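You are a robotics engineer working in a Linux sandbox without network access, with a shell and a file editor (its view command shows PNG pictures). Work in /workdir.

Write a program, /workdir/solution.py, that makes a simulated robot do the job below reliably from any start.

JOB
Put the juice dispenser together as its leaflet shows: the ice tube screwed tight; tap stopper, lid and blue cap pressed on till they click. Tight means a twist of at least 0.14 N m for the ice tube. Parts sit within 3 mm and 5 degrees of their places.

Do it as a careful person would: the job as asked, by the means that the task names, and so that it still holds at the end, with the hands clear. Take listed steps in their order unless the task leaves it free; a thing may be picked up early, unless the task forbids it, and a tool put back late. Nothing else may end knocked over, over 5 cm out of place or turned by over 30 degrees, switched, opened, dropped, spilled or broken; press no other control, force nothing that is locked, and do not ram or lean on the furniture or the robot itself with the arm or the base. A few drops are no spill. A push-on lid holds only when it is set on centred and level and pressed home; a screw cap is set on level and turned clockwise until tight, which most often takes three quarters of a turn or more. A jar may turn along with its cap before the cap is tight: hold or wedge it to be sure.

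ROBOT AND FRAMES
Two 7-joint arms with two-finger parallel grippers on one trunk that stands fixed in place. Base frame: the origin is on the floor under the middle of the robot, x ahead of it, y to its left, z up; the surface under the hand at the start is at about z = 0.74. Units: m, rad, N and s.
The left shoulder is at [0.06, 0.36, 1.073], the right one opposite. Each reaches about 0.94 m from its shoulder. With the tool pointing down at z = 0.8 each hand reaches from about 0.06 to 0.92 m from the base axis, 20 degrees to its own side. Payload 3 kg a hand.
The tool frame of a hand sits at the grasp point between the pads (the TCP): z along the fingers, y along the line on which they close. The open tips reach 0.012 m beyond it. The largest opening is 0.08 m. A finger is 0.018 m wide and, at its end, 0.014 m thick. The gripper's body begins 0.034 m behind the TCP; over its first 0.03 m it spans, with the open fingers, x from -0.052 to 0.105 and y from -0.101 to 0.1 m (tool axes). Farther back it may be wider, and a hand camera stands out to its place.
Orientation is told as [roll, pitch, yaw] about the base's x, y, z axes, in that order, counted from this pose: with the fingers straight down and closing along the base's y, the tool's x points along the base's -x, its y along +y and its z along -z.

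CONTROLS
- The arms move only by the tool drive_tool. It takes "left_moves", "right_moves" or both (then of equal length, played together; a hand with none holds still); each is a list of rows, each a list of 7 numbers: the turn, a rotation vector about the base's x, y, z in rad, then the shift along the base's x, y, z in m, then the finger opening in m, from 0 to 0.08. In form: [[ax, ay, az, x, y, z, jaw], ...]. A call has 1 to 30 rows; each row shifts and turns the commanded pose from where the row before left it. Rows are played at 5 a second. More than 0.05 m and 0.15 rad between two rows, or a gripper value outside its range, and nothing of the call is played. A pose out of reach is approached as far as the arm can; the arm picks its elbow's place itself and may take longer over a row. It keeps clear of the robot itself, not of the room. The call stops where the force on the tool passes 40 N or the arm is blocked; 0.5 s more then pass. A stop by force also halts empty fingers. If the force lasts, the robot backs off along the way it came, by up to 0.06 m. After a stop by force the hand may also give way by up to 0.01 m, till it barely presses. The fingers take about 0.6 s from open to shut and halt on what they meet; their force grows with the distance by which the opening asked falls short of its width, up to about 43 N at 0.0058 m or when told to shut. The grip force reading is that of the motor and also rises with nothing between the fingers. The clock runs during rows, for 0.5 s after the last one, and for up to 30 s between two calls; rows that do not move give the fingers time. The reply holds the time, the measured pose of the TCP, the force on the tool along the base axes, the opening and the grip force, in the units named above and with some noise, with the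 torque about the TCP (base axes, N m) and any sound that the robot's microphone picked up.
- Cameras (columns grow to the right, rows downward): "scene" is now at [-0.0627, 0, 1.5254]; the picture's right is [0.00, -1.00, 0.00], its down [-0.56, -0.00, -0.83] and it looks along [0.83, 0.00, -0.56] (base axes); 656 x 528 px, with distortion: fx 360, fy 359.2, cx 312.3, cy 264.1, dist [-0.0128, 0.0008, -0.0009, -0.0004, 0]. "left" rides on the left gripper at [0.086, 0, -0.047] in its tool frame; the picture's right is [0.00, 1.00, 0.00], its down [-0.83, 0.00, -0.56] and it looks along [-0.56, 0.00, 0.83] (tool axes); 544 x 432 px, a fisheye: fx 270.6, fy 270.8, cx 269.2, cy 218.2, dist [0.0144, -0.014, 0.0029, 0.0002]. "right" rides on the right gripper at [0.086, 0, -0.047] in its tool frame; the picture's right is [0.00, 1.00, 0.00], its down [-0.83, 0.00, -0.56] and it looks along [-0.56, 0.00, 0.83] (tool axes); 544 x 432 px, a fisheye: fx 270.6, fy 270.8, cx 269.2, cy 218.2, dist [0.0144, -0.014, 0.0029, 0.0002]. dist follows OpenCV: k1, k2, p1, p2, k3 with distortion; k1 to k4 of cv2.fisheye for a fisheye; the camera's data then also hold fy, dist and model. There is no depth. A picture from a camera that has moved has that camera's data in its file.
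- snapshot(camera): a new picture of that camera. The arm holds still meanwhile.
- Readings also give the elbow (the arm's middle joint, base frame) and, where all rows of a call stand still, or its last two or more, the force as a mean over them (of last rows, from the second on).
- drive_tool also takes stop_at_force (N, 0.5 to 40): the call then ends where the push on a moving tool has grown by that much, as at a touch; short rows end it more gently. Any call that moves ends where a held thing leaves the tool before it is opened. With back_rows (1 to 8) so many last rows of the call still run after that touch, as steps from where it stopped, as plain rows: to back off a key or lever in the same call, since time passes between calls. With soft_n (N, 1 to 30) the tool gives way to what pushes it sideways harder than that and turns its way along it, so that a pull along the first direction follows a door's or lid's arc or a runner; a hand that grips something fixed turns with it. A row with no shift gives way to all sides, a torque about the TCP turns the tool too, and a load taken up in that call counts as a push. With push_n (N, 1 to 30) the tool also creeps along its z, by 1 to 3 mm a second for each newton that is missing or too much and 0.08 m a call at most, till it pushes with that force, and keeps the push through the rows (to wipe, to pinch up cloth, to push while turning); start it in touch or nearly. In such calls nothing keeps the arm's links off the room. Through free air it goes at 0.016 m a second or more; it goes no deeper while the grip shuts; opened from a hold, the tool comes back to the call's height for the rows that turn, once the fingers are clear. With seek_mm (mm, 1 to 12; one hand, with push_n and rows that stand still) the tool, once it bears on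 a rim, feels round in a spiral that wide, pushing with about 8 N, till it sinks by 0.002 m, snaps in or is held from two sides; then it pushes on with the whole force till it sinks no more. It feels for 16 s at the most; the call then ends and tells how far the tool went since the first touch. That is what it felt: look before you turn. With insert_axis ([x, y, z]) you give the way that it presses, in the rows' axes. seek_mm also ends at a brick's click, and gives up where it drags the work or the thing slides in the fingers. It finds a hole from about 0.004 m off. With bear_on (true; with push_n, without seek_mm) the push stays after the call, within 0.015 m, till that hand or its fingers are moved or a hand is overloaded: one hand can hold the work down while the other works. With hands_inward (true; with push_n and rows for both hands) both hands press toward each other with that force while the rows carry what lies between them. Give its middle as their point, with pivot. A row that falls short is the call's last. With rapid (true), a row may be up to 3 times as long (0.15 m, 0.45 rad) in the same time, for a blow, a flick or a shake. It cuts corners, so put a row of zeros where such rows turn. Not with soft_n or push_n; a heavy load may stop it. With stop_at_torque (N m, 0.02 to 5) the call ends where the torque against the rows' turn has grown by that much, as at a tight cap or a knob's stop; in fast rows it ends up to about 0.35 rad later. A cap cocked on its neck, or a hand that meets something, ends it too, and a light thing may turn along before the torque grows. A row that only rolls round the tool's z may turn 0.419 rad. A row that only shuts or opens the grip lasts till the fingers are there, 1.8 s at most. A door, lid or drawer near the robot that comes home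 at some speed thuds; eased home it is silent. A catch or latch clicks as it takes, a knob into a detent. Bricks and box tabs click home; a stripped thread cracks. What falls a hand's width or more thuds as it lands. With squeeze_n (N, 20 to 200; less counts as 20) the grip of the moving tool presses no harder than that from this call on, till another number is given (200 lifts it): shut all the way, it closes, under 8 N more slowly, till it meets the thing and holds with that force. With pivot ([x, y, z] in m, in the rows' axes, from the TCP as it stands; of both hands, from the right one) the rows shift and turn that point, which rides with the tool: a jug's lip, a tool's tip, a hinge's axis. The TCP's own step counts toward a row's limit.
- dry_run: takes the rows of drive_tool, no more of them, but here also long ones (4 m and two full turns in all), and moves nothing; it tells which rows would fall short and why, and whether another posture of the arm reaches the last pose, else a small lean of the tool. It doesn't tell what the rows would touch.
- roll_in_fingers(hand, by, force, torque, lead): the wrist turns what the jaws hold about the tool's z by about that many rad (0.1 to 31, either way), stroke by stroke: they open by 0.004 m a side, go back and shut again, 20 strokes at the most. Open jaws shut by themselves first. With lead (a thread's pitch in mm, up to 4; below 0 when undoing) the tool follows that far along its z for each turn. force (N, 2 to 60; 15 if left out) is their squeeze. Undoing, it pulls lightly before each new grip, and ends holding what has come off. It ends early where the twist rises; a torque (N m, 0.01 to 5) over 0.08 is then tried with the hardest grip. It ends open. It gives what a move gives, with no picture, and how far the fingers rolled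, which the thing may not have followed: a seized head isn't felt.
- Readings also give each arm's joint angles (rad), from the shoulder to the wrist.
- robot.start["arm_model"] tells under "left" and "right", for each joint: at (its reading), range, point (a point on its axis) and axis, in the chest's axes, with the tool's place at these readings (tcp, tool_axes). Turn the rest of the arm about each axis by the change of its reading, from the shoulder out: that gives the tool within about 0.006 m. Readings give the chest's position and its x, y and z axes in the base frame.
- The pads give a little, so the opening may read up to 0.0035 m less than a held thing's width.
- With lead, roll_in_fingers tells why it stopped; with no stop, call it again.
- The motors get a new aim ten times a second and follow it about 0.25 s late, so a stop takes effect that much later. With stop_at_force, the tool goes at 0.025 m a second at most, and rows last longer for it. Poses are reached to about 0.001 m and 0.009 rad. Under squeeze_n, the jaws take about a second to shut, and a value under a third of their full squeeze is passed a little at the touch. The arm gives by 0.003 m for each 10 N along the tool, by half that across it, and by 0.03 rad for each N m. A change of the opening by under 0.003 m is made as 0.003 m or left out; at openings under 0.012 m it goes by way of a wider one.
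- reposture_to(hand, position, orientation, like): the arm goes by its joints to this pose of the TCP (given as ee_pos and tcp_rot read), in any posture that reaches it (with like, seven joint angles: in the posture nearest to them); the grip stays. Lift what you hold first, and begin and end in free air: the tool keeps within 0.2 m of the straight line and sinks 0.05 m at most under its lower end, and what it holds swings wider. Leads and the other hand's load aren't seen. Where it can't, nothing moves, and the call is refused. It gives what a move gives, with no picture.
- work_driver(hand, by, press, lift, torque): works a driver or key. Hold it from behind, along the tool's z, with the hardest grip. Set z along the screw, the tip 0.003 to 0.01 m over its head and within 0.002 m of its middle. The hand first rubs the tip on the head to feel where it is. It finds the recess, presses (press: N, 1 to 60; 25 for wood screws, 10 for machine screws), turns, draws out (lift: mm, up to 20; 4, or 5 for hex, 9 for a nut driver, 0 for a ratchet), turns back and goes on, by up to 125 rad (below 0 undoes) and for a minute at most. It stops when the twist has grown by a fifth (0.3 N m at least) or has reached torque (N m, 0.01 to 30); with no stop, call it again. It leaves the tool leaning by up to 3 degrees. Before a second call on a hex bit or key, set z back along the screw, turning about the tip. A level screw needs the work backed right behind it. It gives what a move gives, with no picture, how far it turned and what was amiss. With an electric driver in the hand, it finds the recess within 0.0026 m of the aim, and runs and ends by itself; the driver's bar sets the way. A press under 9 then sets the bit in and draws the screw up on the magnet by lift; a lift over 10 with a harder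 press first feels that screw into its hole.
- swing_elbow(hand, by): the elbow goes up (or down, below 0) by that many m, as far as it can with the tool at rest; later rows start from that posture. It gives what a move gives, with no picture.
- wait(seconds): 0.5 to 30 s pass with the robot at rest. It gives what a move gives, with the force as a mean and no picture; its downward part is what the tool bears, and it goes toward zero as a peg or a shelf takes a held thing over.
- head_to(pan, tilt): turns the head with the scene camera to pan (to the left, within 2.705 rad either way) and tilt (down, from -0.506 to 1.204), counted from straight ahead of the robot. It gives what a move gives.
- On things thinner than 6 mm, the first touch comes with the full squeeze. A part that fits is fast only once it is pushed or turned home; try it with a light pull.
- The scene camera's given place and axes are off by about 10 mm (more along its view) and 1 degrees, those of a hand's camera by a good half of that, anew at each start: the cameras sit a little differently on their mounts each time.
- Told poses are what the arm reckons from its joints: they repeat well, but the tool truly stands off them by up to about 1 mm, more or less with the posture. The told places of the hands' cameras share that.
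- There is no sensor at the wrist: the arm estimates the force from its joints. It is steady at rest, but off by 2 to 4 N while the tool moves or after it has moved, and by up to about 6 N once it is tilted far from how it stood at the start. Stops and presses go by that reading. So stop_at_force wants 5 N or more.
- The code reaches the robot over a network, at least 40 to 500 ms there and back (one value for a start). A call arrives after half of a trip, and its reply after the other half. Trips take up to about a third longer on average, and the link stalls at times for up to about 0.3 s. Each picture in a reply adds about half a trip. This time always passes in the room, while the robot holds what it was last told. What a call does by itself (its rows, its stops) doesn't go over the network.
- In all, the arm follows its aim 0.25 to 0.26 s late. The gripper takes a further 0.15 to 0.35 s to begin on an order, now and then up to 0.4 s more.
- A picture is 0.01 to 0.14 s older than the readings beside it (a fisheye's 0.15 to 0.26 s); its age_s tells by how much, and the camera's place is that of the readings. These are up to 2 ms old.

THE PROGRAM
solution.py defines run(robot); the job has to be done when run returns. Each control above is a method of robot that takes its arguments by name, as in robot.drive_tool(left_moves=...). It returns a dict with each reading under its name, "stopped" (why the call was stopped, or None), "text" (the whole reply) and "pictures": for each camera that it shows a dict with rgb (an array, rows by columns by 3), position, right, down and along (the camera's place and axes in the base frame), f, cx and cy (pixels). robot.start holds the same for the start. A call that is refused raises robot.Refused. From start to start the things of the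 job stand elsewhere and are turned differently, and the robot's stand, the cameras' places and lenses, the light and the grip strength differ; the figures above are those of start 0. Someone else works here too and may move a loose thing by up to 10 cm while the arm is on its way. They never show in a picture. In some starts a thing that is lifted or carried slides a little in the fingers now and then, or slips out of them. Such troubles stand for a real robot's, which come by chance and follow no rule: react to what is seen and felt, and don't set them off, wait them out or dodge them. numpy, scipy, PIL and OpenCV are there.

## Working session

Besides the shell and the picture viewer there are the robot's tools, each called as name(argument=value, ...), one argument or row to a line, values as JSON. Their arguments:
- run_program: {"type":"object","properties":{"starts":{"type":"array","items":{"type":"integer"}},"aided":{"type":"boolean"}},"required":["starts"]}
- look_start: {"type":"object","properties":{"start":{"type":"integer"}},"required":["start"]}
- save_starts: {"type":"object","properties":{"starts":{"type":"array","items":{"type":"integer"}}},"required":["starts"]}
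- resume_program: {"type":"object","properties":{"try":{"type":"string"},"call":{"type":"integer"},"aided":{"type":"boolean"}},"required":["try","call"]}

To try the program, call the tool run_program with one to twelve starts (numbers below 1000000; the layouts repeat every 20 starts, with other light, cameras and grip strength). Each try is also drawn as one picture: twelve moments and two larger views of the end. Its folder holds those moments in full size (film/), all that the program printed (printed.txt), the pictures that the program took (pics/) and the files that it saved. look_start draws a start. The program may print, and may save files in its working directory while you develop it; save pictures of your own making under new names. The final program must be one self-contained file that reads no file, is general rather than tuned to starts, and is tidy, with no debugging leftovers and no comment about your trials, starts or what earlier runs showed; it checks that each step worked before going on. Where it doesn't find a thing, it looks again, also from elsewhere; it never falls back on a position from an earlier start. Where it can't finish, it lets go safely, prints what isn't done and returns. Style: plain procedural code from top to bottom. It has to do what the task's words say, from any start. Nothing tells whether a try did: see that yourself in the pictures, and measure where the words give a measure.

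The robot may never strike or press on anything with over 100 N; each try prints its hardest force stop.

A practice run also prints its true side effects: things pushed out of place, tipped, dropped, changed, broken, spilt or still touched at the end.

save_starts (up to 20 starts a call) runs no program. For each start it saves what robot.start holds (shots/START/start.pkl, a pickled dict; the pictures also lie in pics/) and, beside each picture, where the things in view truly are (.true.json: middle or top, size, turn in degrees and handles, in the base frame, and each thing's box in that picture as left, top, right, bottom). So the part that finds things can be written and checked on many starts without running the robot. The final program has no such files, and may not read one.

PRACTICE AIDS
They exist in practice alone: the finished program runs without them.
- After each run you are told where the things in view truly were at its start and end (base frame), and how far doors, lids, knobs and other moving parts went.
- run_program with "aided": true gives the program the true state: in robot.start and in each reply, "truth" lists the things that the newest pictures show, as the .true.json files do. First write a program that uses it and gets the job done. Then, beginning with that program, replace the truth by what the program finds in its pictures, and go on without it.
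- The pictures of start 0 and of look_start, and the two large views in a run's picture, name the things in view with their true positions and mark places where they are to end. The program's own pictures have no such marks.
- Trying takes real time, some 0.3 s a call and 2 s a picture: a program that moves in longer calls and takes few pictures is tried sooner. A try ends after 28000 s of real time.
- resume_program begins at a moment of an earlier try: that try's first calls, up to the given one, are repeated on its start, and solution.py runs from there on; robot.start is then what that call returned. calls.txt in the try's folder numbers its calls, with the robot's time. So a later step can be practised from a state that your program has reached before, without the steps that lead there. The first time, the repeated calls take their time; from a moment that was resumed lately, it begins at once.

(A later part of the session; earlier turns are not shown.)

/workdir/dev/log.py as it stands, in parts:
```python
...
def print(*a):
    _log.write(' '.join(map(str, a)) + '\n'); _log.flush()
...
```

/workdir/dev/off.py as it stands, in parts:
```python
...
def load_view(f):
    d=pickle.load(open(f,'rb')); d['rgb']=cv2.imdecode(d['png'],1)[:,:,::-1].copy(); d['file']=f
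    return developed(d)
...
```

```bash
cd /workdir; cat src/50_job.py
```

```text
# ---------------------------------------------------------------- the steps of the job

def swing_stand(robot, middle, goal, turn):
    """Lifts the gripped stand a little, shifts its middle to the goal, turns it there and sets it down."""
    hand = "left"
    start, stand = tool(hand), known["stand"]
    lifted = [(start[0] + share * 12 * MM * UP, start[1]) for share in (0, 0.33, 0.67, 1, 1)]
    shifted = [(lifted[-1][0] + share * (goal - middle), start[1]) for share in np.linspace(0, 1, 9)]
    swung = [nudged(shifted[-1], np.array([0, 0, 0, 0, 0, angle]), (goal, np.eye(3)))
             for angle in np.linspace(0, turn, 2 + int(abs(turn) / 0.09))]
    lowered = [(swung[-1][0] - share * 10 * MM * UP, swung[-1][1]) for share in (0.33, 0.67, 1)]
    drive(robot, hand, steps_along(lifted + shifted + swung + lowered))
    position, axes = combined(tool(hand), relative(start, stand))
    note_place("stand", (position, turned(bearing(axes[:, 0]) * UP)))


def turn_stand(robot):
    """Sets the stand between the trays with its tap side toward the robot, where both hands can work at it."""
    hand, wanted = "left", -160 * DEG
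    for _ in range(6):
        position, axes = known["stand"]
        facing, middle, gap = bearing(axes[:, 0]), position + 35 * MM * axes[:, 0], middle_of_trays()
        goal = np.array([np.clip(middle[0], gap[0] - 0.055, max(0.62, gap[0] - 0.055)), gap[1], middle[2]])
        turn = wrapped(wanted - facing)
        if abs(turn + 5 * DEG) < 20 * DEG and np.linalg.norm(goal - middle) < 0.05:
            return
        easy = easy_heading(hand, middle)
        heading = min(facing + np.pi * np.arange(-3, 4), key=lambda angle: abs(angle + turn / 2 - easy))
        fork = np.array([67, 0, 130]) * MM, pointing(heading - facing)
        planned = combined(known["stand"], fork)
        park(robot, "right")
        jaw[hand] = 0.05
        travel(robot, hand, planned[0] + 0.09 * UP, planned[1])
        if not seen_again(look(robot, hand), "stand"):
            search(robot, hand, "stand")
        grasp = combined(known["stand"], fork)
        if not is_at(hand, grasp[0] + 0.09 * UP, grasp[1], 6):
            continue
        move(robot, hand, grasp[0] + 0.03 * UP, grasp[1])
        if not feel(robot, hand, *grasp, 5 * MM, 8):
            set_jaw(robot, hand, 0, squeeze_n=200)
        if abs(readings[hand + "_opening"] - 29 * MM) < 3 * MM:
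            swing_stand(robot, middle, goal, turn)
        set_jaw(robot, hand, 0.05)
        rise(robot, hand, 0.06)
        if not seen_again(view_from(robot, hand, known["stand"][0] + 0.08 * UP, 0, 0, 0.25, 0.95), "stand"):
            search(robot, hand, "stand")
    raise RuntimeError("the stand could not be turned")


def grasp_at(name, pose, heading, tilt, tips):
    """The tool's pose that grips a part; the tank is taken by its wall, the others across their middle."""
    height = (tips + 12 * np.cos(tilt) + 9 * np.sin(tilt)) * MM
    if name == "tank":
        return combined(pose, (np.array([0, -59.7 * MM, height]), pointing(np.pi) @ turned([3 * DEG, 0, 0])))
    lean = Rotation.align_vectors([pose[1][:, 2]], [UP])[0].as_matrix()
    return pose[0] + height * pose[1][:, 2], lean @ pointing(heading, tilt)


def working_heading(name):
    """The heading of the hand as it sets a part in: from the tap's side, as straight as there is room for."""
    part, seat = PARTS[name], seat_of(name)
    if not part["peek"][0]:
        return bearing(seat[0] - shoulder(part["hand"])) * (part["hand"] == "right")

    def room(heading):
        pose = grasp_at(name, seat, heading, part["tilts"][0] * DEG, part["tips"][0])
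        return min(clearance(part["hand"], *pose, part["opening"] * MM, (name, "stand", *placed)), 5 * MM)

    return max(bearing(-seat[1][:, 0]) + np.array([0, -10, 10, -20, 20]) * DEG, key=room)


def usual_grip(robot, name):
    """The tool's pose in the part's frame from which it can be set in, clear of other things and within reach.

    Gives None where the part lies too badly for that.
    """
    part, seat = PARTS[name], seat_of(name)
    hand, opening = part["hand"], part["opening"] * MM
    over_seat = seat[0] + (part["lead_in"] + 12) * MM * UP, seat[1]
    outward, at_seat = bearing(known[name][0] - shoulder(hand)), working_heading(name)

    def stations(choice):
        position, axes = grasp_at(name, known[name], *choice)
        return (position + 0.07 * UP, axes), (position, axes), grasp_at(name, over_seat, at_seat, *choice[1:])

    def room(choice):
        grasp = stations(choice)[1]
        floor = over_floor(hand, *grasp, opening) / MM
        return clearance(hand, *grasp, opening, (name, name + "'s peg")) / MM + 2 * min(floor, 0)

    def cost(choice):
        heading, tilt, tips = choice
        reach, gap = [overreach(hand, *pose) / MM for pose in stations(choice)], room(choice)
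        cramped = max(-370 - min(reach), 0) / 30
        return (3 * max(*reach, 0) + cramped - min(gap, 8) - 3 * min(gap, 2)
                + abs(heading - outward / 2) + 3 * tilt + tips)

    choices = sorted(((outward + swing * DEG, tilt * DEG, tips) for swing in range(-100, 131, 10)
                      for tilt in part["tilts"] for tips in part["tips"]), key=cost)
    if lean_of(known[name]) > 40 * DEG or name == "tank" and room(choices[0]) < 5:
        return None
    for choice in choices[:8] + choices[:1]:
        above, grasp, setting = stations(choice)
        if can_follow(robot, hand, [*route(hand, tool(hand), above), grasp, *route(hand, grasp, setting)]):
            break
    trace("grasp", None, None, how=np.array(choice) / [DEG, DEG, 1], room=room(choice), reach=overreach(hand, *grasp) / MM)
    return relative(known[name], grasp)


def poses_at_home(hand, name, grip, opening):
    """The tool's poses that stand a part on its place on the tray, as (awkwardness, pose), the best first."""
    turns = range(-40, 41, 10) if name in FACING else range(0, 360, 10)
    poses = [combined((home[name][0], turned(turn * DEG * UP) @ home[name][1]), grip) for turn in turns]
    return sorted(((awkwardness(hand, name, pose, opening), pose) for pose in poses), key=lambda each: each[0])


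def spare_grip(robot, name):
    """The hand, and the tool's pose in the part's frame, that best take a part which has fallen over."""
    radius, height, width, least, most = SPARE_GRIPS[name]
    opening, own, axis = (width + 16) * MM, PARTS[name]["hand"], known[name][1][:, 2]
    level = bearing(np.cross(axis, UP) @ known[name][1])
    choices = []
    for around in level + np.arange(0, 360, 15) * DEG:
        for lean in np.outer(np.arange(least, most + 1, 5), (DEG, -DEG)).flat:
            for heading in (around - np.pi / 2, around + np.pi / 2)[:2 if radius else 1]:
                grip = (radius * toward(around) + height * UP) * MM, pointing(heading, lean)
                position, axes = combined(known[name], grip)
                for hand in (SIDE if least else [own]) if axes[2, 2] < -0.6 else ():
                    short = min(max(MM - over_floor(hand, position, axes, opening), 0) / -axes[2, 2], 12 * MM)
                    pose = position - short * axes[:, 2], axes
                    cost = awkwardness(hand, name, pose, opening) + 0.3 * short / MM + 3 * (hand == own)
                    choices.append((cost + 8 * abs(axes[2, 1]) * (not radius), hand, pose))
    choices = sorted(choices, key=lambda choice: choice[0])[:30]
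    if not least:
        choices.sort(key=lambda choice: choice[0] + poses_at_home(
            own, name, relative(known[name], choice[2]), opening)[0][0])
    for cost, hand, (position, axes) in choices[:10]:
        before = position - 0.07 * axes[:, 2], axes
        park(robot, OTHER[hand])
        trace("spare", hand, None, cost=cost, at=position / MM, z=axes[:, 2] * 10, floor=over_floor(hand, position, axes, opening) / MM, room=clearance(hand, position, axes, opening, (name, name + "'s peg")) / MM)
        if cost < 40 and can_follow(robot, hand, [*route(hand, tool(hand), before), (position, axes)]):
            return hand, relative(known[name], (position, axes))
    raise RuntimeError(f"the {name} lies where no hand can take it")


def holds(hand):
    return hand in held and abs(readings[hand + "_opening"] / MM - held[hand]["width"]) < 2


def close_on(robot, hand, name, grip, width, tries):
    """Feels its way over the last stretch to a part and grips it; the fingertips may touch down just before."""
    position, axes = combined(known[name], grip)
    if feel(robot, hand, position, axes, 5 * MM, 8):
        if not is_at(hand, position, axes, 3):
            raise RuntimeError(f"the hand touched something on its way to the {name}")
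        move(robot, hand, tool(hand)[0] - 1.5 * MM * axes[:, 2], axes)
    pose = relative(tool(hand), known[name])
    set_jaw(robot, hand, 0, squeeze_n=PARTS[name]["squeeze"])
    trace("shut", None, None, opening=readings[hand + "_opening"] / MM)
    if abs(readings[hand + "_opening"] / MM - width) > min(2.5, width / 2):
        raise RuntimeError(f"the fingers did not close on the {name}")
    held[hand] = dict(name=name, pose=pose, width=readings[hand + "_opening"] / MM, tries=tries)


def pick(robot, name):
    """Goes near a part, measures it from there and, unless it has moved, grips it and lifts it."""
    part = PARTS[name]
    if "tank" not in placed:
        turn_stand(robot)
    hand, width, opening, way_out, tries = part["hand"], part["width"], part["opening"], UP, 2
    park(robot, OTHER[hand])
    if is_twisted(hand):
        park(robot, hand)
    grip = usual_grip(robot, name)
    if grip is None:
        hand, grip = spare_grip(robot, name)
        width, opening, way_out, tries = SPARE_GRIPS[name][2], SPARE_GRIPS[name][2] + 16, -grip[1][:, 2], 0

    def before(distance):
        return combined(known[name], (grip[0] + distance * way_out, grip[1]))

    jaw[hand] = opening * MM
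    travel(robot, hand, *before(0.07))
    if not seen_again(look(robot, hand), name):
        search(robot, hand, name)
    elif is_at(hand, *before(0.07), 8):
        move(robot, hand, *before(0.035))
        close_on(robot, hand, name, grip, width, tries)
        rise(robot, hand, max(part["lead_in"] + 10, 35) * MM)


def pass_over(robot, name):
    """Turns a part over: the hand that holds its underside gives it to the other one, high over the table."""
    part, giver = PARTS[name], next(iter(held))
    taker, opening = OTHER[giver], part["opening"] * MM
    park(robot, taker)
    measure_grip(look(robot, giver))
    balls, radii = hand_balls(*inverse(held[giver]["pose"]), readings[giver + "_opening"])

    def gap(grip):
        centres, sizes = hand_balls(*grip, opening)
        return (np.linalg.norm(centres[:, None] - balls, axis=-1) / MM - sizes[:, None] - radii).min()

    def both_tools(pose):
        return {giver: combined(pose, inverse(held[giver]["pose"])), taker: combined(pose, grip)}

    grip = max((grasp_at(name, (np.zeros(3), np.eye(3)), heading * DEG, part["tilts"][-1] * DEG, part["tips"][0])
                for heading in range(0, 360, 15)), key=gap)
    poses = [(MEETING, turned([-SIDE[taker] * lean * DEG, 0, 0]) @ turned(roll * DEG * UP))
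             for lean in (60, 75, 90, 105) for roll in range(0, 360, 20)]
    poses.sort(key=lambda pose: sum(awkwardness(hand, name, goal, opening) + 3 * goal[1][2, 2].clip(-0.5)
                                    for hand, goal in both_tools(pose).items()))
    for pose in poses[:8]:
        goals, away = both_tools(pose), pose[1][:, 2]
        before = goals[taker][0] + 0.08 * away, goals[taker][1]
        if (can_follow(robot, giver, route(giver, tool(giver), goals[giver], MEETING[2] - 0.05))
                and can_follow(robot, taker, [before, goals[taker]])):
            break
    trace("meeting", None, None, gap=gap(grip), giver=goals[giver][1][:, 2] * 10, taker=goals[taker][1][:, 2] * 10)
    travel(robot, giver, *goals[giver], MEETING[2] - 0.05)
    measure_grip(look(robot, giver))
    jaw[taker] = opening
    for distance in (0.08, 0.03):
        move(robot, taker, *combined(known[name], (grip[0] + distance * UP, grip[1])))
    close_on(robot, taker, name, grip, part["width"], 2 * (taker == part["hand"]))
    let_go(robot, giver)
    move(robot, giver, tool(giver)[0] - 0.07 * away, tool(giver)[1])
    park(robot, giver)


def set_down(robot, name):
    """Stands the held part on its place on the tray, to take it anew from there."""
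    hand = next(iter(held))
    opening = (held[hand]["width"] + 16) * MM
    for height in (0.05, 0.015):
        position, axes = poses_at_home(hand, name, inverse(held[hand]["pose"]), opening)[0][1]
        if height > 0.03:
            travel(robot, hand, position + height * UP, axes, position[2] + height)
            measure_grip(look(robot, hand))
        else:
            move(robot, hand, position + height * UP, axes)
    feel(robot, hand, position - 4 * MM * UP, axes, 2 * MM, 6)
    trace("set down", name, known[name], proud=(known[name][0] - home[name][0]) / MM)
    let_go(robot, hand)
    known[name] = home[name][0], turned(bearing(known[name][1][:, 0]) * UP)
    move(robot, hand, *raised(hand, (position - 0.05 * axes[:, 2], axes), position[2] + 0.04))
    rise(robot, hand, 0.03)


def tool_over_seat(name, heading, height):
    """The tool's pose that holds the part upright, at height over its place."""
    offset, grip_axes = held[PARTS[name]["hand"]]["pose"]
    position, axes = seat_of(name)
    if name == "tank":
        tool_axes = axes @ grip_axes.T
    else:
        upward = grip_axes[:, 2]
        sideways = unit(np.array([0, 1, 0]) - upward[1] * upward)
        tool_axes = turned(heading * UP) @ np.array([np.cross(sideways, upward), sideways, upward])
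    return position + height * UP - tool_axes @ offset, tool_axes


def measure_seat(view, name):
    """Measures what takes a part, and tells whether it is in sight. The clear tank is centred by the stand."""
    if name != "stopper":
        return seen_again(view, PARTS[name]["on"])
    if not seen_again(view, "stand"):
        return False
    tank = seat_of("tank")[0], known["tank"][1]
    known["tank"] = tank[0], fitted([view], "tank", tank, (0, 0, 1.5, 0, 0, 4))[1]
    return True


def line_up(robot, name):
    """Measures the held part and its place in one picture; tells whether the place is still about where it was."""
    hand, before = PARTS[name]["hand"], seat_of(name)[0]
    view = look(robot, hand)
    if not holds(hand):
        raise RuntimeError(f"the {name} slipped out of the fingers")
    measure_grip(view)
    if not measure_seat(view, name):
        draw_back(robot, hand)
        search(robot, hand, "stand" if name == "stopper" else PARTS[name]["on"])
        return False
    return np.linalg.norm(seat_of(name)[0] - before) < 10 * MM


def hold_tank(robot):
    """Rests the left fingers on the back of the tank's rim, so that the push on the tap cannot tip it."""
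    hand = "left"
    jaw[hand] = 0.0
    rim = np.array([-60.5, 0, 150]) * MM, pointing(np.pi / 2, 25 * DEG)
    position, axes = combined(known["tank"], rim)
    travel(robot, hand, position + 0.025 * UP, axes)
    if not feel(robot, hand, position - 6 * MM * UP, axes, 2 * MM, 6) or not is_at(hand, position, axes, 4):
        raise RuntimeError("the left fingers did not come to rest on the tank's rim")


def set_in(robot, name):
    """Carries the held part over its place, lines both up and lowers it till it rests."""
    part = PARTS[name]
    hand, (back, sideways, up) = part["hand"], np.array(part["peek"]) * MM
    for _ in range(3):
        heading = working_heading(name)
        position, axes = tool_over_seat(name, heading, up)
        ahead = heading_of(hand, position, axes)
        position = position - back * toward(ahead) + SIDE[hand] * sideways * toward(ahead + np.pi / 2)
        travel(robot, hand, within_reach(hand, position, axes), axes)
        if line_up(robot, name):
            break
    else:
        raise RuntimeError(f"the {part['on']} does not stay where it was seen")
    if name == "stopper":
        hold_tank(robot)
    hover = (part["lead_in"] + 10) * MM
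    position, axes = tool_over_seat(name, heading, hover)
    if back:
        move(robot, hand, position - 0.6 * back * toward(ahead), axes)
    else:
        move(robot, hand, *raised(hand, (position, axes), tool(hand)[0][2]))
    move(robot, hand, position, axes)
    if not line_up(robot, name):
        raise RuntimeError(f"the {part['on']} has moved")
    move(robot, hand, *tool_over_seat(name, heading, hover - 7 * MM))
    touched = feel(robot, hand, *tool_over_seat(name, heading, -6 * MM), 2 * MM, 6)
    trace("lowered", None, None, touched=touched, proud=(known[name][0] - seat_of(name)[0]) / MM, heard=str(heard))
    if not holds(hand) or not -3.5 < (known[name][0] - seat_of(name)[0])[2] / MM < part["play"] + 3:
        raise RuntimeError(f"the {name} did not go into its place")


def clicked():
    return any("snap" in sound or "click" in sound for sound in heard)


def press_home(robot, name):
    """Presses the part straight down, harder each time, till it clicks."""
    hand = PARTS[name]["hand"]
    if name == "stopper":
        drive(robot, "left", [np.zeros(6)] * 8, push_n=15, insert_axis=[0, 0, -1], bear_on=True)
    for force in (27, 30):
        if not clicked():
            drive(robot, hand, [np.zeros(6)] * 20, push_n=force, insert_axis=[0, 0, -1])
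    if not clicked():
        drive(robot, hand, [[0, 0, 0, 0, 0, -0.5 * MM]] * 28, stop_at_force=36 - max(readings[hand + "_wrist_force"][2], 0))
    trace("pressed", None, None, proud=(known[name][0] - seat_of(name)[0]) / MM, force=np.array(readings[hand + "_wrist_force"]), heard=str(heard))
    if not clicked():
        raise RuntimeError(f"the {name} did not click")


def screw_tight(robot):
    """Turns the tube down its two turns of thread, till the twist has risen; a tube that jams early is undone."""
    grip, rolled = held.pop("left"), 0.0
    for _ in range(2):
        reply = robot.roll_in_fingers(hand="left", by=20, force=20, torque=TIGHT, lead=2)
        stopped, rolled = noted(reply) or "", rolled + abs(reply["fingers rolled"])
        trace("rolled", None, None, rolled=rolled, stopped=stopped, heard=str(heard))
        if "torque" in stopped and rolled > 8:
            return
        if stopped:
            noted(robot.roll_in_fingers(hand="left", by=-rolled - 2, force=40, lead=-2))
            break
    set_jaw(robot, "left", 0)
    held["left"] = grip
    raise RuntimeError("the tube did not screw down tight")


def draw_back(robot, hand):
    """Takes a hand up and away from its work; one that leans also goes back, from under what is over it."""
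    position, axes = tool(hand)
    back = -0.06 * axes[:, 2] * [1, 1, 0]
    if np.linalg.norm(back) > 0.02:
        move(robot, hand, position + 0.025 * UP, axes)
        move(robot, hand, position + back + 0.03 * UP, axes)
    move(robot, hand, *raised(hand, (position + back, axes), min(position[2] + 0.08, 1.25)))


def let_go(robot, hand):
    held.pop(hand, None)
    set_jaw(robot, hand, min(max(readings[hand + "_opening"] + 16 * MM, 32 * MM), 0.08))


def in_place(robot, name):
    """Looks whether a part sits in its place."""
    view = look(robot, PARTS[name]["hand"])
    known[name] = seat_of(name)
    measure_seat(view, name)
    seat = seat_of(name)
    pose = fitted([view], name, seat, (4, 4, 3, 2, 2, 5 * (name in FACING)))
    trace("seat", None, None, off=(pose[0] - seat[0]) / MM, turn=turn_between(seat[1], pose[1]) / DEG)
    known[name] = seat[0], turned(bearing(pose[1][:, 0]) * UP)
    return is_there([view], name, pose) and np.linalg.norm(pose[0] - seat[0]) < 4 * MM


def fit_part(robot, name):
    """Sets the held part in, fastens it and checks it."""
    hand = PARTS[name]["hand"]
    held[hand]["tries"] -= 1
    set_in(robot, name)
    if name in PRESSED:
        press_home(robot, name)
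    if name == "tube":
        screw_tight(robot)
    let_go(robot, hand)
    if name in (*PRESSED, "tube"):
        known[name] = seat_of(name)
        placed.append(name)
    draw_back(robot, hand)
    if name not in placed:
        if not in_place(robot, name):
            raise RuntimeError(f"the {name} is not seen in its place")
        placed.append(name)


def recover(robot, name):
    """Gets both hands clear after trouble with a part, and finds the part anew unless it is still held."""
    hand = PARTS[name]["hand"]
    noted(robot.wait(seconds=1))
    for each in (hand, OTHER[hand]):
        if each not in parked:
            if not holds(each) and (each in held or jaw[each] == 0):
                let_go(robot, each)
            draw_back(robot, each)
    if not held and name not in placed:
        search(robot, hand, name)
    elif not holds(OTHER[hand]):
        park(robot, OTHER[hand])


def next_step(name):
    if not held:
        return pick
    grip = next(iter(held.values()))
    if grip["tries"]:
        return fit_part
    return pass_over if SPARE_GRIPS[name][3] and grip["pose"][1][2, 2] > 0 else set_down


def assemble(robot):
    survey_trays(robot)
    for survey in (survey_left, survey_right):
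        if not any(succeeds(robot, survey, swing) for swing in (0, 15, -15)):
            return
    home.update({name: known[name] for name in PARTS})
    for name in PARTS:
        trace("=====", name, None)
        heard.clear()
        for _ in range(20):
            if name not in placed and not succeeds(robot, next_step(name), name):
                succeeds(robot, recover, name)
        if name not in placed:
            return set_down(robot, name) if held else None


def run(robot):
    readings.update(robot.start)
    for camera in ("scene", *SIDE):
        mount[camera], table[camera] = np.zeros(6), 0.74
    jaw.update(left=0.08, right=0.08)
    succeeds(robot, assemble)
    for hand in SIDE:
        succeeds(robot, park, hand)
    missing = [name for name in PARTS if name not in placed]
    print("Not done: " + ", ".join(missing) + "." if missing else "The dispenser is put together.")
```

```bash
cd /workdir; cat dev/log.py dev/lab2.py dev/off.py dev/fk.py dev/tr.sh dev/mv.sh dev/sub.py; ls runs | tail -12
```

```text
# ---- development logging
import pickle as _pickle, copy as _copy, traceback as _tb
_views = []
_look = look
_truth = {}
_TN={'stand':'dispenser stand','cup':'drip cup','grid':'drip grid','tank':'dispenser tank','stopper':'tap stopper','tube':'ice tube','lid':'dispenser lid','cap':'ice tube cap','parts tray':'dispenser parts tray','tank tray':'dispenser tank tray'}
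_log = open('trace.txt', 'w')
def print(*a):
    _log.write(' '.join(map(str, a)) + '\n'); _log.flush()
def look(robot, camera):
    snap = robot.snapshot
    got = {}
    class P:
        def wait(self, **k): return robot.wait(**k)
        def snapshot(self, **k):
            got.update(snap(**k)); return got
    view = _look(P(), camera)
    t = got.get('truth') or []
    for e in t: _truth[e['name']] = e
    d = {k: v for k, v in view.items() if k not in ('image', 'grain', 'rgb')}
    d.update(png=cv2.imencode('.png', view['rgb'][:, :, ::-1])[1], truth=t, known=_copy.deepcopy(known), held=_copy.deepcopy(held), mount=_copy.deepcopy(mount), table=dict(table), clock=readings['clock'], told=got['pictures'][camera]['position'])
    _pickle.dump(d, open('view%03d.pkl' % len(_views), 'wb'))
    print('[view %d %s t=%.0f call %d]' % (len(_views), camera, readings['clock'], _calls[0]))
    _views.append(1)
    return view
def _fmt(v):
    if isinstance(v, np.ndarray): return '(' + ' '.join('%.1f' % x for x in v) + ')'
    if isinstance(v, (float, np.floating)): return '%.2f' % v
    return str(v)
def trace(tag, name, pose, **k):
    s = '  ' + tag + ' ' + (name or '')
    t = _truth.get(_TN.get(name))
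    if t and pose is not None:
        a = np.radians(t['yaw'] - 90); c = np.array([*t['centre'][:2], t['foot_top_z'][0]])
        mid = pose[0] + pose[1] @ np.array([{'stand': 0.035, 'tank': 0.0235}.get(name, 0), 0, t['size'][2] / 2])
        s += ' ERR' + _fmt((mid - t['centre']) / MM)
        if name in FACING: s += ' yaw %.1f' % (wrapped(bearing(pose[1][:, 0]) - a) / DEG)
        tilt = np.degrees(np.arccos(min(1, pose[1][2, 2])))
        if tilt > 0.05 or t['tilt']: s += ' tilt %.1f/%s' % (tilt, t['tilt'])
    elif pose is not None: s += ' at' + _fmt(pose[0] / MM)
    print(s + ' ' + ' '.join(a + '=' + _fmt(b) for a, b in k.items()))
_calls = [0]
_cl = open('moves.txt', 'w')
_run = run
def run(robot):
    class W:
        start = robot.start
        Refused = robot.Refused
        def __getattr__(self, n):
            f = getattr(robot, n)
            def g(**k):
                r = f(**k); _calls[0] += 1
                if 'clock' in r and n not in ('wait', 'snapshot', 'dry_run'):
                    h = k.get('hand') or ('left' if 'left_moves' in k else 'right')
                    _cl.write('%d %s %s t=%.1f %s rot%s open %.1f grip %.0f F%s M%s q%s %s\n' % (_calls[0], n[:5], h[0], r['clock'], _fmt(np.array(r[h + '_ee_pos']) / MM), _fmt(np.degrees(r[h + '_tcp_rot'])), r[h + '_opening'] / MM, r[h + '_grip_force'], _fmt(np.array(r[h + '_wrist_force'])), np.round(r[h + '_moment'], 2), np.round(r[h + '_joint angles'], 2), {a: b for a, b in k.items() if 'moves' not in a and a != 'hand'})); _cl.flush()
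                odd = [l for l in r.get('text', '').split('\n') if l.startswith(('stopped', 'heard')) or 'short' in l]
                if odd and n != 'dry_run': print('    <call %d %s t=%s: %s>' % (_calls[0], n, r.get('clock'), ' | '.join(odd)[:230]))
                return r
            return g
    try:
        _run(W())
    except Exception:
        print(_tb.format_exc()[-900:])
    try:
        t = robot.snapshot(camera='scene').get('truth') or []
        for e in t:
            if e['name'] in _TN.values() and 'tray' not in e['name']: print('  END', e['name'], _fmt(np.array(e['centre']) / MM), 'yaw', e['yaw'], 'tilt', e['tilt'], e['foot_top_z'])
    except Exception: pass
    import builtins
    builtins.print(''.join(l for l in open('trace.txt') if not l.startswith((' ', '[', '='))) [-600:])

# ---- lab: leaves parts lying about
def mess(robot, name, rng):
    global grasp_at, turn_stand
    keep = grasp_at, turn_stand, home[name], dict(PARTS[name])
    turn_stand = lambda robot: None
    hand = PARTS[name]['hand']
    try:
        for _ in range(3):
            if not held: pick(robot, name)
        if name == 'tube':
            axes = pointing(rng.uniform(-15, 15) * DEG, -28 * DEG)
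            travel(robot, hand, known['tank tray'][0] + [-0.05, -0.07, 0.146], axes, 0.93)
            let_go(robot, hand); robot.wait(seconds=1); known.pop(name); rise(robot, hand, 0.1)
        else:
            r, h, w, _, _ = SPARE_GRIPS[name]
            lean = 125 if name == 'stopper' else 180
            back = {'cup': 8, 'grid': 11, 'cap': 8, 'stopper': 0, 'lid': 8}[name]
            grasp_at = lambda name, pose, heading, tilt, tips: ((r * toward(heading - np.pi / 2) + (h - back) * UP) * MM, pointing(heading, lean * DEG))
            PARTS[name].update(width=w, opening=w + 16)
            up = UP.copy()
            pass_over(robot, name)
            top = max(z for _, _, z, _ in room_of(name))
            spot = home[name][0] * [1, 1, 0] + [0, 0, table['left'] + 0.004] + {'grid': [-0.0, 0.095, 0], 'stopper': [-0.07, 0.055, 0]}.get(name, 0)
            if name in ('cup',): spot = spot + [-0.02, 0.13, -0.004]
            home[name] = (spot + 0.0137 * UP, turned([0, np.pi / 2, 0])) if name == 'stopper' else (spot + top * MM * UP, turned([np.pi, 0, 0]))
            set_down(robot, name)
            known[name] = home[name]
    except RuntimeError as e:
        print('Trouble', e)
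        for h in SIDE: let_go(robot, h); succeeds(robot, draw_back, h)
    grasp_at, turn_stand, home[name] = keep[:3]; PARTS[name].update(keep[3])
    for h in SIDE: succeeds(robot, park, h)
def assemble(robot):
    survey_trays(robot)
    for survey in (survey_left, survey_right):
        any(succeeds(robot, survey, swing) for swing in (0, 15, -15))
    home.update({name: known[name] for name in PARTS})
    rng = np.random.default_rng(int(robot.start['left_ee_pos'][0] * 1e4))
    for name in ('cup', 'grid', 'cap', 'lid', 'stopper', 'tube'):
        trace('=====', name, None)
        mess(robot, name, rng)
    print('  ===== views')
    tray = known['parts tray'][0]
    for hand, spot in (('right', tray + [-0.05, 0.08, 0]), ('right', tray + [0.05, -0.02, 0]), ('left', known['tank tray'][0] + [0, -0.08, 0])):
        for heading, tilt in ((10, -15), (-60, -5), (-110, 5)):
            view_from(robot, hand, spot + 0.01 * UP, heading * SIDE[hand], tilt, 0.26, 0.98)
import sys, glob, pickle, time, json
import numpy as np, cv2
sys.path.insert(0,'dev')
src=''.join(open(f).read() for f in sorted(glob.glob('src/*.py')))
def trace(*a,**k): pass
exec(compile(src,'src','exec'))
np.set_printoptions(precision=2,suppress=True,linewidth=170)
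TN={'stand':'dispenser stand','cup':'drip cup','grid':'drip grid','tank':'dispenser tank','stopper':'tap stopper','tube':'ice tube','lid':'dispenser lid','cap':'ice tube cap','parts tray':'dispenser parts tray','tank tray':'dispenser tank tray'}
def true_pose(truth,name):
    t=[e for e in truth if e['name']==TN[name]]
    if not t: return None
    t=t[0]; a=np.radians(t['yaw']-90); c=np.array([*t['centre'][:2],t['foot_top_z'][0]])
    c=c-{'stand':0.035,'tank':0.0235}.get(name,0)*toward(a)
    return c,turned(a*UP)
def load_view(f):
    d=pickle.load(open(f,'rb')); d['rgb']=cv2.imdecode(d['png'],1)[:,:,::-1].copy(); d['file']=f
    return developed(d)
def load_run(d): return [load_view(f) for f in sorted(glob.glob(d+'/**/view*.pkl',recursive=True))]
def reset():
    for c in ('scene','left','right'): mount[c],table[c]=np.zeros(6),0.74
    known.clear(); held.clear()
def draw(view,poses,sc=2,crop=None):
    im=cv2.resize(view['rgb'][:,:,::-1],None,fx=sc,fy=sc,interpolation=cv2.INTER_CUBIC); allu=[]
    for n,p in poses.items():
        e=edges_near(view,n,p,3)
        if not e: continue
        hit=(e[3]*np.exp(-0.5*e[4]**2)).max(1)
        u=(pixels(view,e[0])+0.5)*sc-0.5; allu.append(u)
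        for q,h in zip(u,hit): cv2.circle(im,(int(round(q[0]*4)),int(round(q[1]*4))),4,(0,255,0) if h>0.45 else (255,0,255),-1,cv2.LINE_AA,2)
    if crop and allu:
        u=np.vstack(allu); lo=np.maximum(u.min(0)-crop,0).astype(int); hi=(u.max(0)+crop).astype(int); im=im[lo[1]:hi[1],lo[0]:hi[0]]
    return im[::-1,::-1].copy() if view['camera']!='scene' else im
from vis import tile
def newheld(h): return {k:(dict(name=g[0],pose=g[1]) if isinstance(g,tuple) else g) for k,g in h.items()}
import pickle, glob, re, numpy as np
from scipy.spatial.transform import Rotation as R
S=pickle.load(open(sorted(glob.glob('shots/*/start.pkl'))[0],'rb'))
M=S['arm_model']; CH=np.array(S['chest position'])
def fk(hand,q):
    m=M[hand]
    rot,off=np.eye(3),np.zeros(3); pts=[]
    for p,ax,at,a in zip(np.array(m['point']),np.array(m['axis']),m['at'],q):
        pts.append(off+rot@p)
        r=R.from_rotvec(ax*(a-at)).as_matrix()
        off=off+rot@(p-r@p); rot=rot@r
    pts.append(off+rot@np.array(m['tcp']))
    return np.array(pts)+CH
def moves(run):
    for l in open(run+'/moves.txt'):
        m=re.match(r'(\d+) (\w+) (\w) .*q\[(.*?)\]',l)
        yield int(m.group(1)),{'l':'left','r':'right'}[m.group(3)],np.array(m.group(4).split(),float),l
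#!/bin/sh
# usage: tr.sh run from-pattern
sed -n "/$2/,\$p" runs/$1/trace.txt | grep -v "^  File\|^    [a-z~^]\|every row is in reach" | sed -E 's/the force on the tool changed by as much.*/touch>/; s/ (length|contrast)=[0-9.]+//g' | cut -c1-${3:-170}
#!/bin/sh
sed -E 's/ +/ /g' runs/$1/moves.txt | awk -v a=$2 -v b=$3 '$1>=a && $1<=b' | cut -c1-200
def sub(p, *pairs):
    s=open(p).read()
    for a,b in pairs:
        assert s.count(a)==1,(p,a,s.count(a))
        s=s.replace(a,b)
    open(p,'w').write(s)
def between(p, a, b, new):
    s=open(p).read(); i=s.index(a); j=s.index(b,i) if b else len(s)
    open(p,'w').write(s[:i]+new+s[j:])
023_start16
023_start17
023_start18
023_start19
023_start2
023_start21
023_start3
024_start0
025_start16
025_start3
026_start16
026_start4
```

```bash
cd /workdir; cat dev/vis.py | head -30; ls runs/026_start4/ | head -80 | tr '\n' ' '; echo; ls runs/026_start16 | tr '\n' ' '; nproc; free -g
```

```text
import numpy as np, cv2, json, glob
from scipy.spatial.transform import Rotation as Rot
from scipy.optimize import least_squares
from scipy.ndimage import map_coordinates, gaussian_filter1d
def load(f):
    d=json.load(open(f[:-4]+'.json'))
    for k in ('position','right','down','along','dist'): d[k]=np.array(d[k],float)
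    d['rgb']=cv2.imread(f)[:,:,::-1].copy(); d['file']=f
    d['cam']='left' if 'left' in f.split('/')[-1] else 'right' if 'right' in f.split('/')[-1] else 'scene'
    return d
def frame(p,m):
    A=np.column_stack([p['right'],p['down'],p['along']])
    U,_,V=np.linalg.svd(A); A=U@V
    return p['position']+A@m[:3], A@Rot.from_rotvec(m[3:6]).as_matrix()
def proj(p,m,X):
    c,A=frame(p,m); q=(np.asarray(X)-c)@A; k=p['dist']
    fs=1+(m[6] if len(m)>6 else 0); o=m[7:9] if len(m)>8 else (0,0)
    if p['model']=='fisheye':
        r=np.hypot(q[...,0],q[...,1])+1e-12; t=np.arctan2(r,q[...,2]); t2=t*t
        s=t*(1+t2*(k[0]+t2*(k[1]+t2*(k[2]+t2*k[3]))))/r
        x,y=q[...,0]*s,q[...,1]*s
    else:
        a,b=q[...,0]/q[...,2],q[...,1]/q[...,2]; r2=a*a+b*b
        s=1+r2*(k[0]+r2*(k[1]+r2*k[4]))
        x=a*s+2*k[2]*a*b+k[3]*(r2+2*a*a); y=b*s+k[2]*(r2+2*b*b)+2*k[3]*a*b
    return np.stack([p['f']*fs*x+p['cx']+o[0],p['fy']*fs*y+p['cy']+o[1]],-1)
def ray(p,m,uv):
    c,A=frame(p,m); uv=np.asarray(uv,float); k=p['dist']
    x=(uv[...,0]-p['cx'])/p['f']; y=(uv[...,1]-p['cy'])/p['fy']
    d=np.hypot(x,y)+1e-12; t=d.copy()
calls.txt film film.png moves.txt pics printed.txt solution.py trace.txt view000.pkl view001.pkl view002.pkl view003.pkl view004.pkl view005.pkl view006.pkl view007.pkl view008.pkl view009.pkl view010.pkl view011.pkl view012.pkl view013.pkl view014.pkl view015.pkl view016.pkl view017.pkl view018.pkl view019.pkl view020.pkl view021.pkl view022.pkl view023.pkl view024.pkl view025.pkl view026.pkl view027.pkl view028.pkl view029.pkl view030.pkl view031.pkl view032.pkl view033.pkl view034.pkl view035.pkl view036.pkl view037.pkl 
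calls.txt film film.png moves.txt pics printed.txt solution.py trace.txt view000.pkl view001.pkl view002.pkl view003.pkl view004.pkl view005.pkl view006.pkl view007.pkl view008.pkl view009.pkl view010.pkl view011.pkl view012.pkl view013.pkl view014.pkl view015.pkl view016.pkl view017.pkl view018.pkl view019.pkl view020.pkl view021.pkl view022.pkl view023.pkl view024.pkl view025.pkl view026.pkl view027.pkl view028.pkl view029.pkl view030.pkl view031.pkl view032.pkl view033.pkl view034.pkl 2
               total        used        free      shared  buff/cache   available
Mem:               3           0           3           0           0           3
Swap:              0           0           0
```

```bash
cd /workdir; grep -n "def tile" -A12 dev/vis.py; cat > dev/t7.py <<'E'
import sys; sys.path.insert(0,'dev')
from off import *
ims=[]
for run,idx in (('026_start4',(29,30,32,35)),('026_start16',(26,27,29,32))):
    for i in idx:
        v=load_view(f'runs/{run}/view{i:03d}.pkl'); ims.append(v['rgb'][::-1,::-1,::-1].copy())
    print(run)
    seen={}
    for i in range(idx[0],idx[0]+9):
        v=load_view(f'runs/{run}/view{i:03d}.pkl')
        for e in v['truth']: seen[e['name']]=e
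    for n,e in seen.items(): print('  ',n,np.array(e['centre'])*1000,e['yaw'],e['tilt'],e['foot_top_z'])
print(e)
cv2.imwrite('dev/a.png',np.vstack([np.hstack(ims[:3]),np.hstack(ims[3:6])]))
E
python3 dev/t7.py
```

```text
58:def tile(ims,cols,out,maxw=1800):
59-    h=max(i.shape[0] for i in ims); w=max(i.shape[1] for i in ims); rows=(len(ims)+cols-1)//cols
60-    o=np.zeros((rows*h,cols*w,3),np.uint8)
61-    for k,i in enumerate(ims): o[k//cols*h:k//cols*h+i.shape[0],k%cols*w:k%cols*w+i.shape[1]]=i
62-    if o.shape[1]>maxw: o=cv2.resize(o,None,fx=maxw/o.shape[1],fy=maxw/o.shape[1],interpolation=cv2.INTER_AREA)
63-    cv2.imwrite(out,o)
026_start4
   dispenser stand [445.  50. 808.] 64.0 0 [0.74, 0.877]
   drip cup [378. -29. 750.] -8.0 180 [0.74, 0.76]
   drip grid [ 403. -154.  749.] 151.0 180 [0.744, 0.755]
   dispenser tank [522. 366. 811.] -92.0 0 [0.744, 0.879]
   tap stopper [ 508. -673.  754.] -11.0 90 [0.737, 0.77]
   ice tube [479. 254. 764.] -95.0 90 [0.744, 0.785]
   dispenser lid [578. -14. 756.] -78.0 177 [0.737, 0.775]
   ice tube cap [ 518. -298.  753.] 100.0 180 [0.744, 0.762]
   dispenser parts tray [ 491. -223.  754.] -92.0 0 [0.74, 0.768]
   dispenser tank tray [499. 327. 747.] -92.0 0 [0.74, 0.754]
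   ripe mango bottle [ 585. -610.  814.] -40.0 0 [0.74, 0.888]
   green mango bottle [ 585. -695.  814.] -15.0 0 [0.74, 0.888]
   dispenser leaflet [771. 140. 873.] -92.0 0 [0.74, 1.005]
026_start16
   dispenser stand [498. 131. 808.] 65.0 0 [0.74, 0.877]
   drip cup [-937. -626.   10.] -114.0 0 [0.0, 0.02]
   drip grid [415. -92. 749.] -37.0 180 [0.744, 0.755]
   dispenser tank [497. 436. 811.] -90.0 0 [0.744, 0.879]
   tap stopper [ 488. -156.  760.] -91.0 18 [0.74, 0.781]
   ice tube [452. 317. 764.] -84.0 90 [0.737, 0.791]
   dispenser lid [444.  63. 805.] 0.0 81 [0.712, 0.897]
   ice tube cap [ 469. -101.  753.] 45.0 180 [0.744, 0.762]
   dispenser tank tray [475. 397. 747.] -90.0 0 [0.74, 0.754]
   dispenser parts tray [ 505. -158.  754.] -90.0 0 [0.74, 0.768]
   dispenser leaflet [801.  78. 873.] -95.0 0 [0.74, 1.005]
   ripe mango bottle [ 585. -560.  814.] -40.0 0 [0.74, 0.888]
   green mango bottle [ 585. -645.  814.] -15.0 0 [0.74, 0.888]
{'name': 'green mango bottle', 'centre': [0.585, -0.645, 0.814], 'size': [0.054, 0.054, 0.148], 'yaw': -15.0, 'tilt': 0, 'foot_top_z': [0.74, 0.888]}
```

View /workdir/dev/a.png

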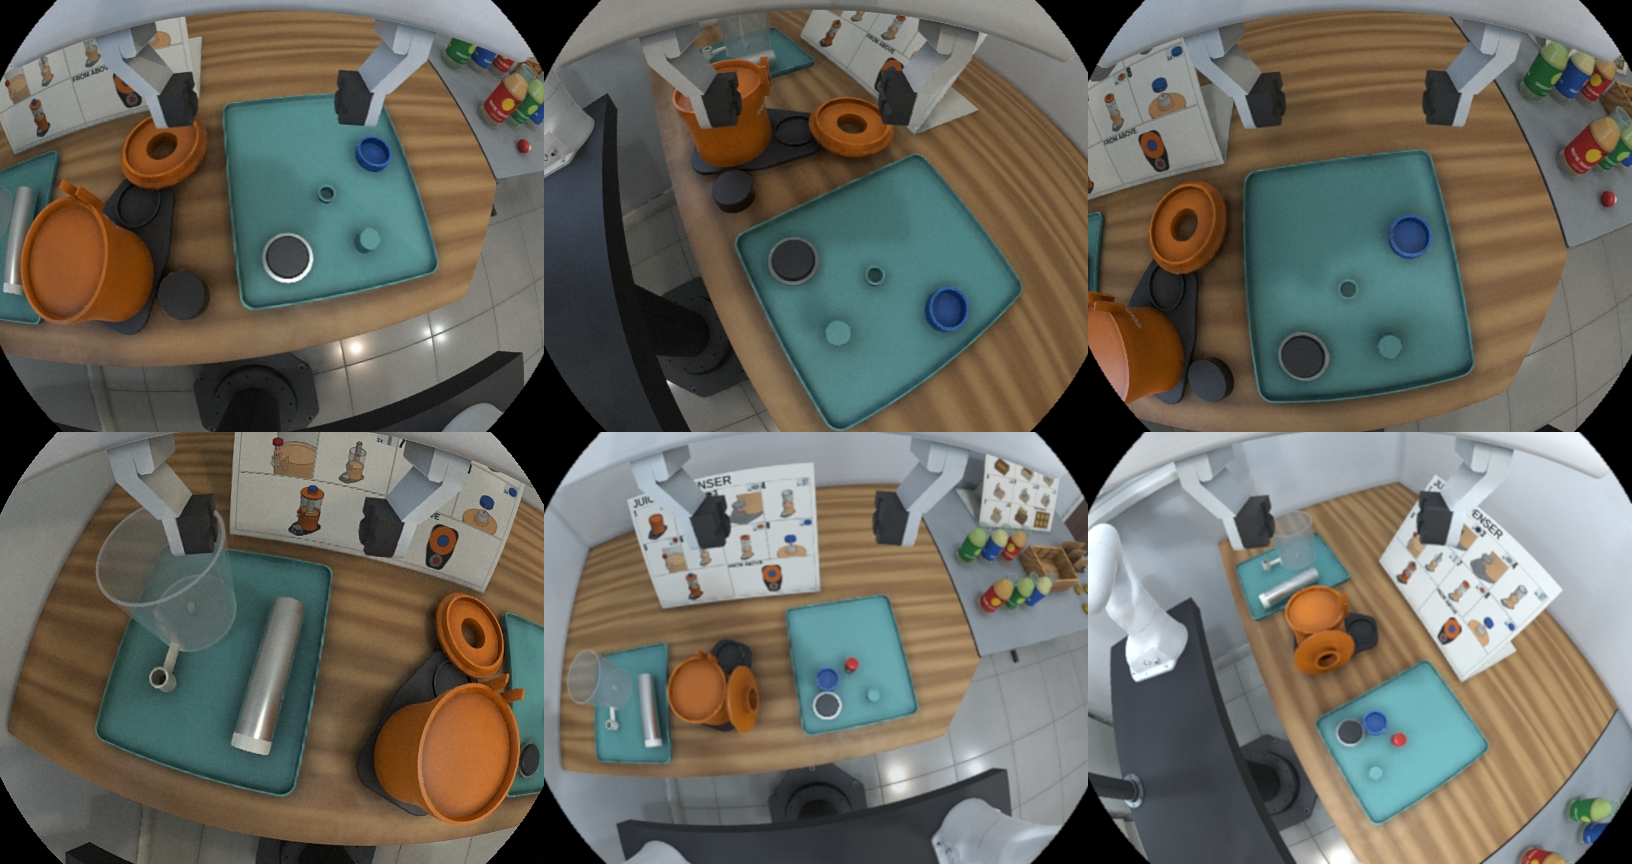

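```bash
cd /workdir; for r in runs/01[4-9]* runs/02[0-3]*; do if [ -f $r/trace.txt ]; then n=$(grep -c "thud\|slipped\|left the\|leaves" $r/trace.txt); if [ $n -gt 0 ]; then echo "== $r"; grep "=====\|thud\|slipped\|left the\|leaves" $r/trace.txt | awk '/=====/{p=$2; next}{print "   ",p,$0}' | cut -c1-150; fi; fi; done | head -70
```

```text
== runs/021_start2
    grid     <call 87 drive_tool t=139.8: stopped in row 13 (right hand): the held thing left the tool; the commanded pose is now the measured one>
    grid Trouble with the grid: the right hand was stopped: stopped in row 13 (right hand): the held thing left the tool; the commanded pose is now th
== runs/021_start5
    tube     <call 161 drive_tool t=232.6: stopped in row 2 (left hand): the held thing left the tool; the commanded pose is now the measured one>
    tube Trouble with the tube: the left hand was stopped: stopped in row 2 (left hand): the held thing left the tool; the commanded pose is now the m
== runs/021_start7
    tube     <call 162 drive_tool t=250.1: stopped in row 2 (left hand): the held thing left the tool; the commanded pose is now the measured one>
    tube Trouble with the tube: the left hand was stopped: stopped in row 2 (left hand): the held thing left the tool; the commanded pose is now the m
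== runs/022_start11
    grid     <call 89 drive_tool t=180.0: stopped in row 2 (right hand): the held thing left the tool; the commanded pose is now the measured one>
    grid Trouble: the right hand was stopped: stopped in row 2 (right hand): the held thing left the tool; the commanded pose is now the measured one
== runs/023_start11
    tank     <call 165 drive_tool t=314.5: stopped in row 5 (left hand): the held thing left the tool; the commanded pose is now the measured one>
    tank Trouble: the left hand was stopped: stopped in row 5 (left hand): the held thing left the tool; the commanded pose is now the measured one
== runs/023_start13
    grid     <call 87 drive_tool t=127.9: stopped in row 1 (right hand): the held thing left the tool; the commanded pose is now the measured one>
    grid Trouble: the right hand was stopped: stopped in row 1 (right hand): the held thing left the tool; the commanded pose is now the measured one
    lid     <call 233 drive_tool t=389.5: heard: thud | stopped in row 6 (right hand): the held thing left the tool; the commanded pose is now the mea
    lid Trouble: the right hand was stopped: stopped in row 6 (right hand): the held thing left the tool; the commanded pose is now the measured one
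    lid   lowered  touched=False proud=(0.7 0.6 0.5) heard=['heard: thud']
    lid   lowered  touched=True proud=(-0.2 0.4 0.5) heard=['heard: thud']
    lid   pressed  proud=(0.7 0.8 -2.9) force=(2.2 -2.5 26.1) heard=['heard: thud', 'heard: snap']
== runs/023_start14
    cup     <call 59 drive_tool t=107.1: stopped in row 28 (left hand): the held thing left the tool; the commanded pose is now the measured one>
== runs/023_start17
    cup     <call 64 drive_tool t=109.9: stopped in row 7 (right hand): the held thing left the tool; the commanded pose is now the measured one>
    cup Trouble: the right hand was stopped: stopped in row 7 (right hand): the held thing left the tool; the commanded pose is now the measured one
    grid     <call 132 drive_tool t=207.8: stopped in row 6 (right hand): the held thing left the tool; the commanded pose is now the measured one>
    grid Trouble: the right hand was stopped: stopped in row 6 (right hand): the held thing left the tool; the commanded pose is now the measured one
== runs/023_start19
    tube     <call 184 drive_tool t=270.3: stopped in row 2 (left hand): the held thing left the tool; the commanded pose is now the measured one>
    tube Trouble: the left hand was stopped: stopped in row 2 (left hand): the held thing left the tool; the commanded pose is now the measured one
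```

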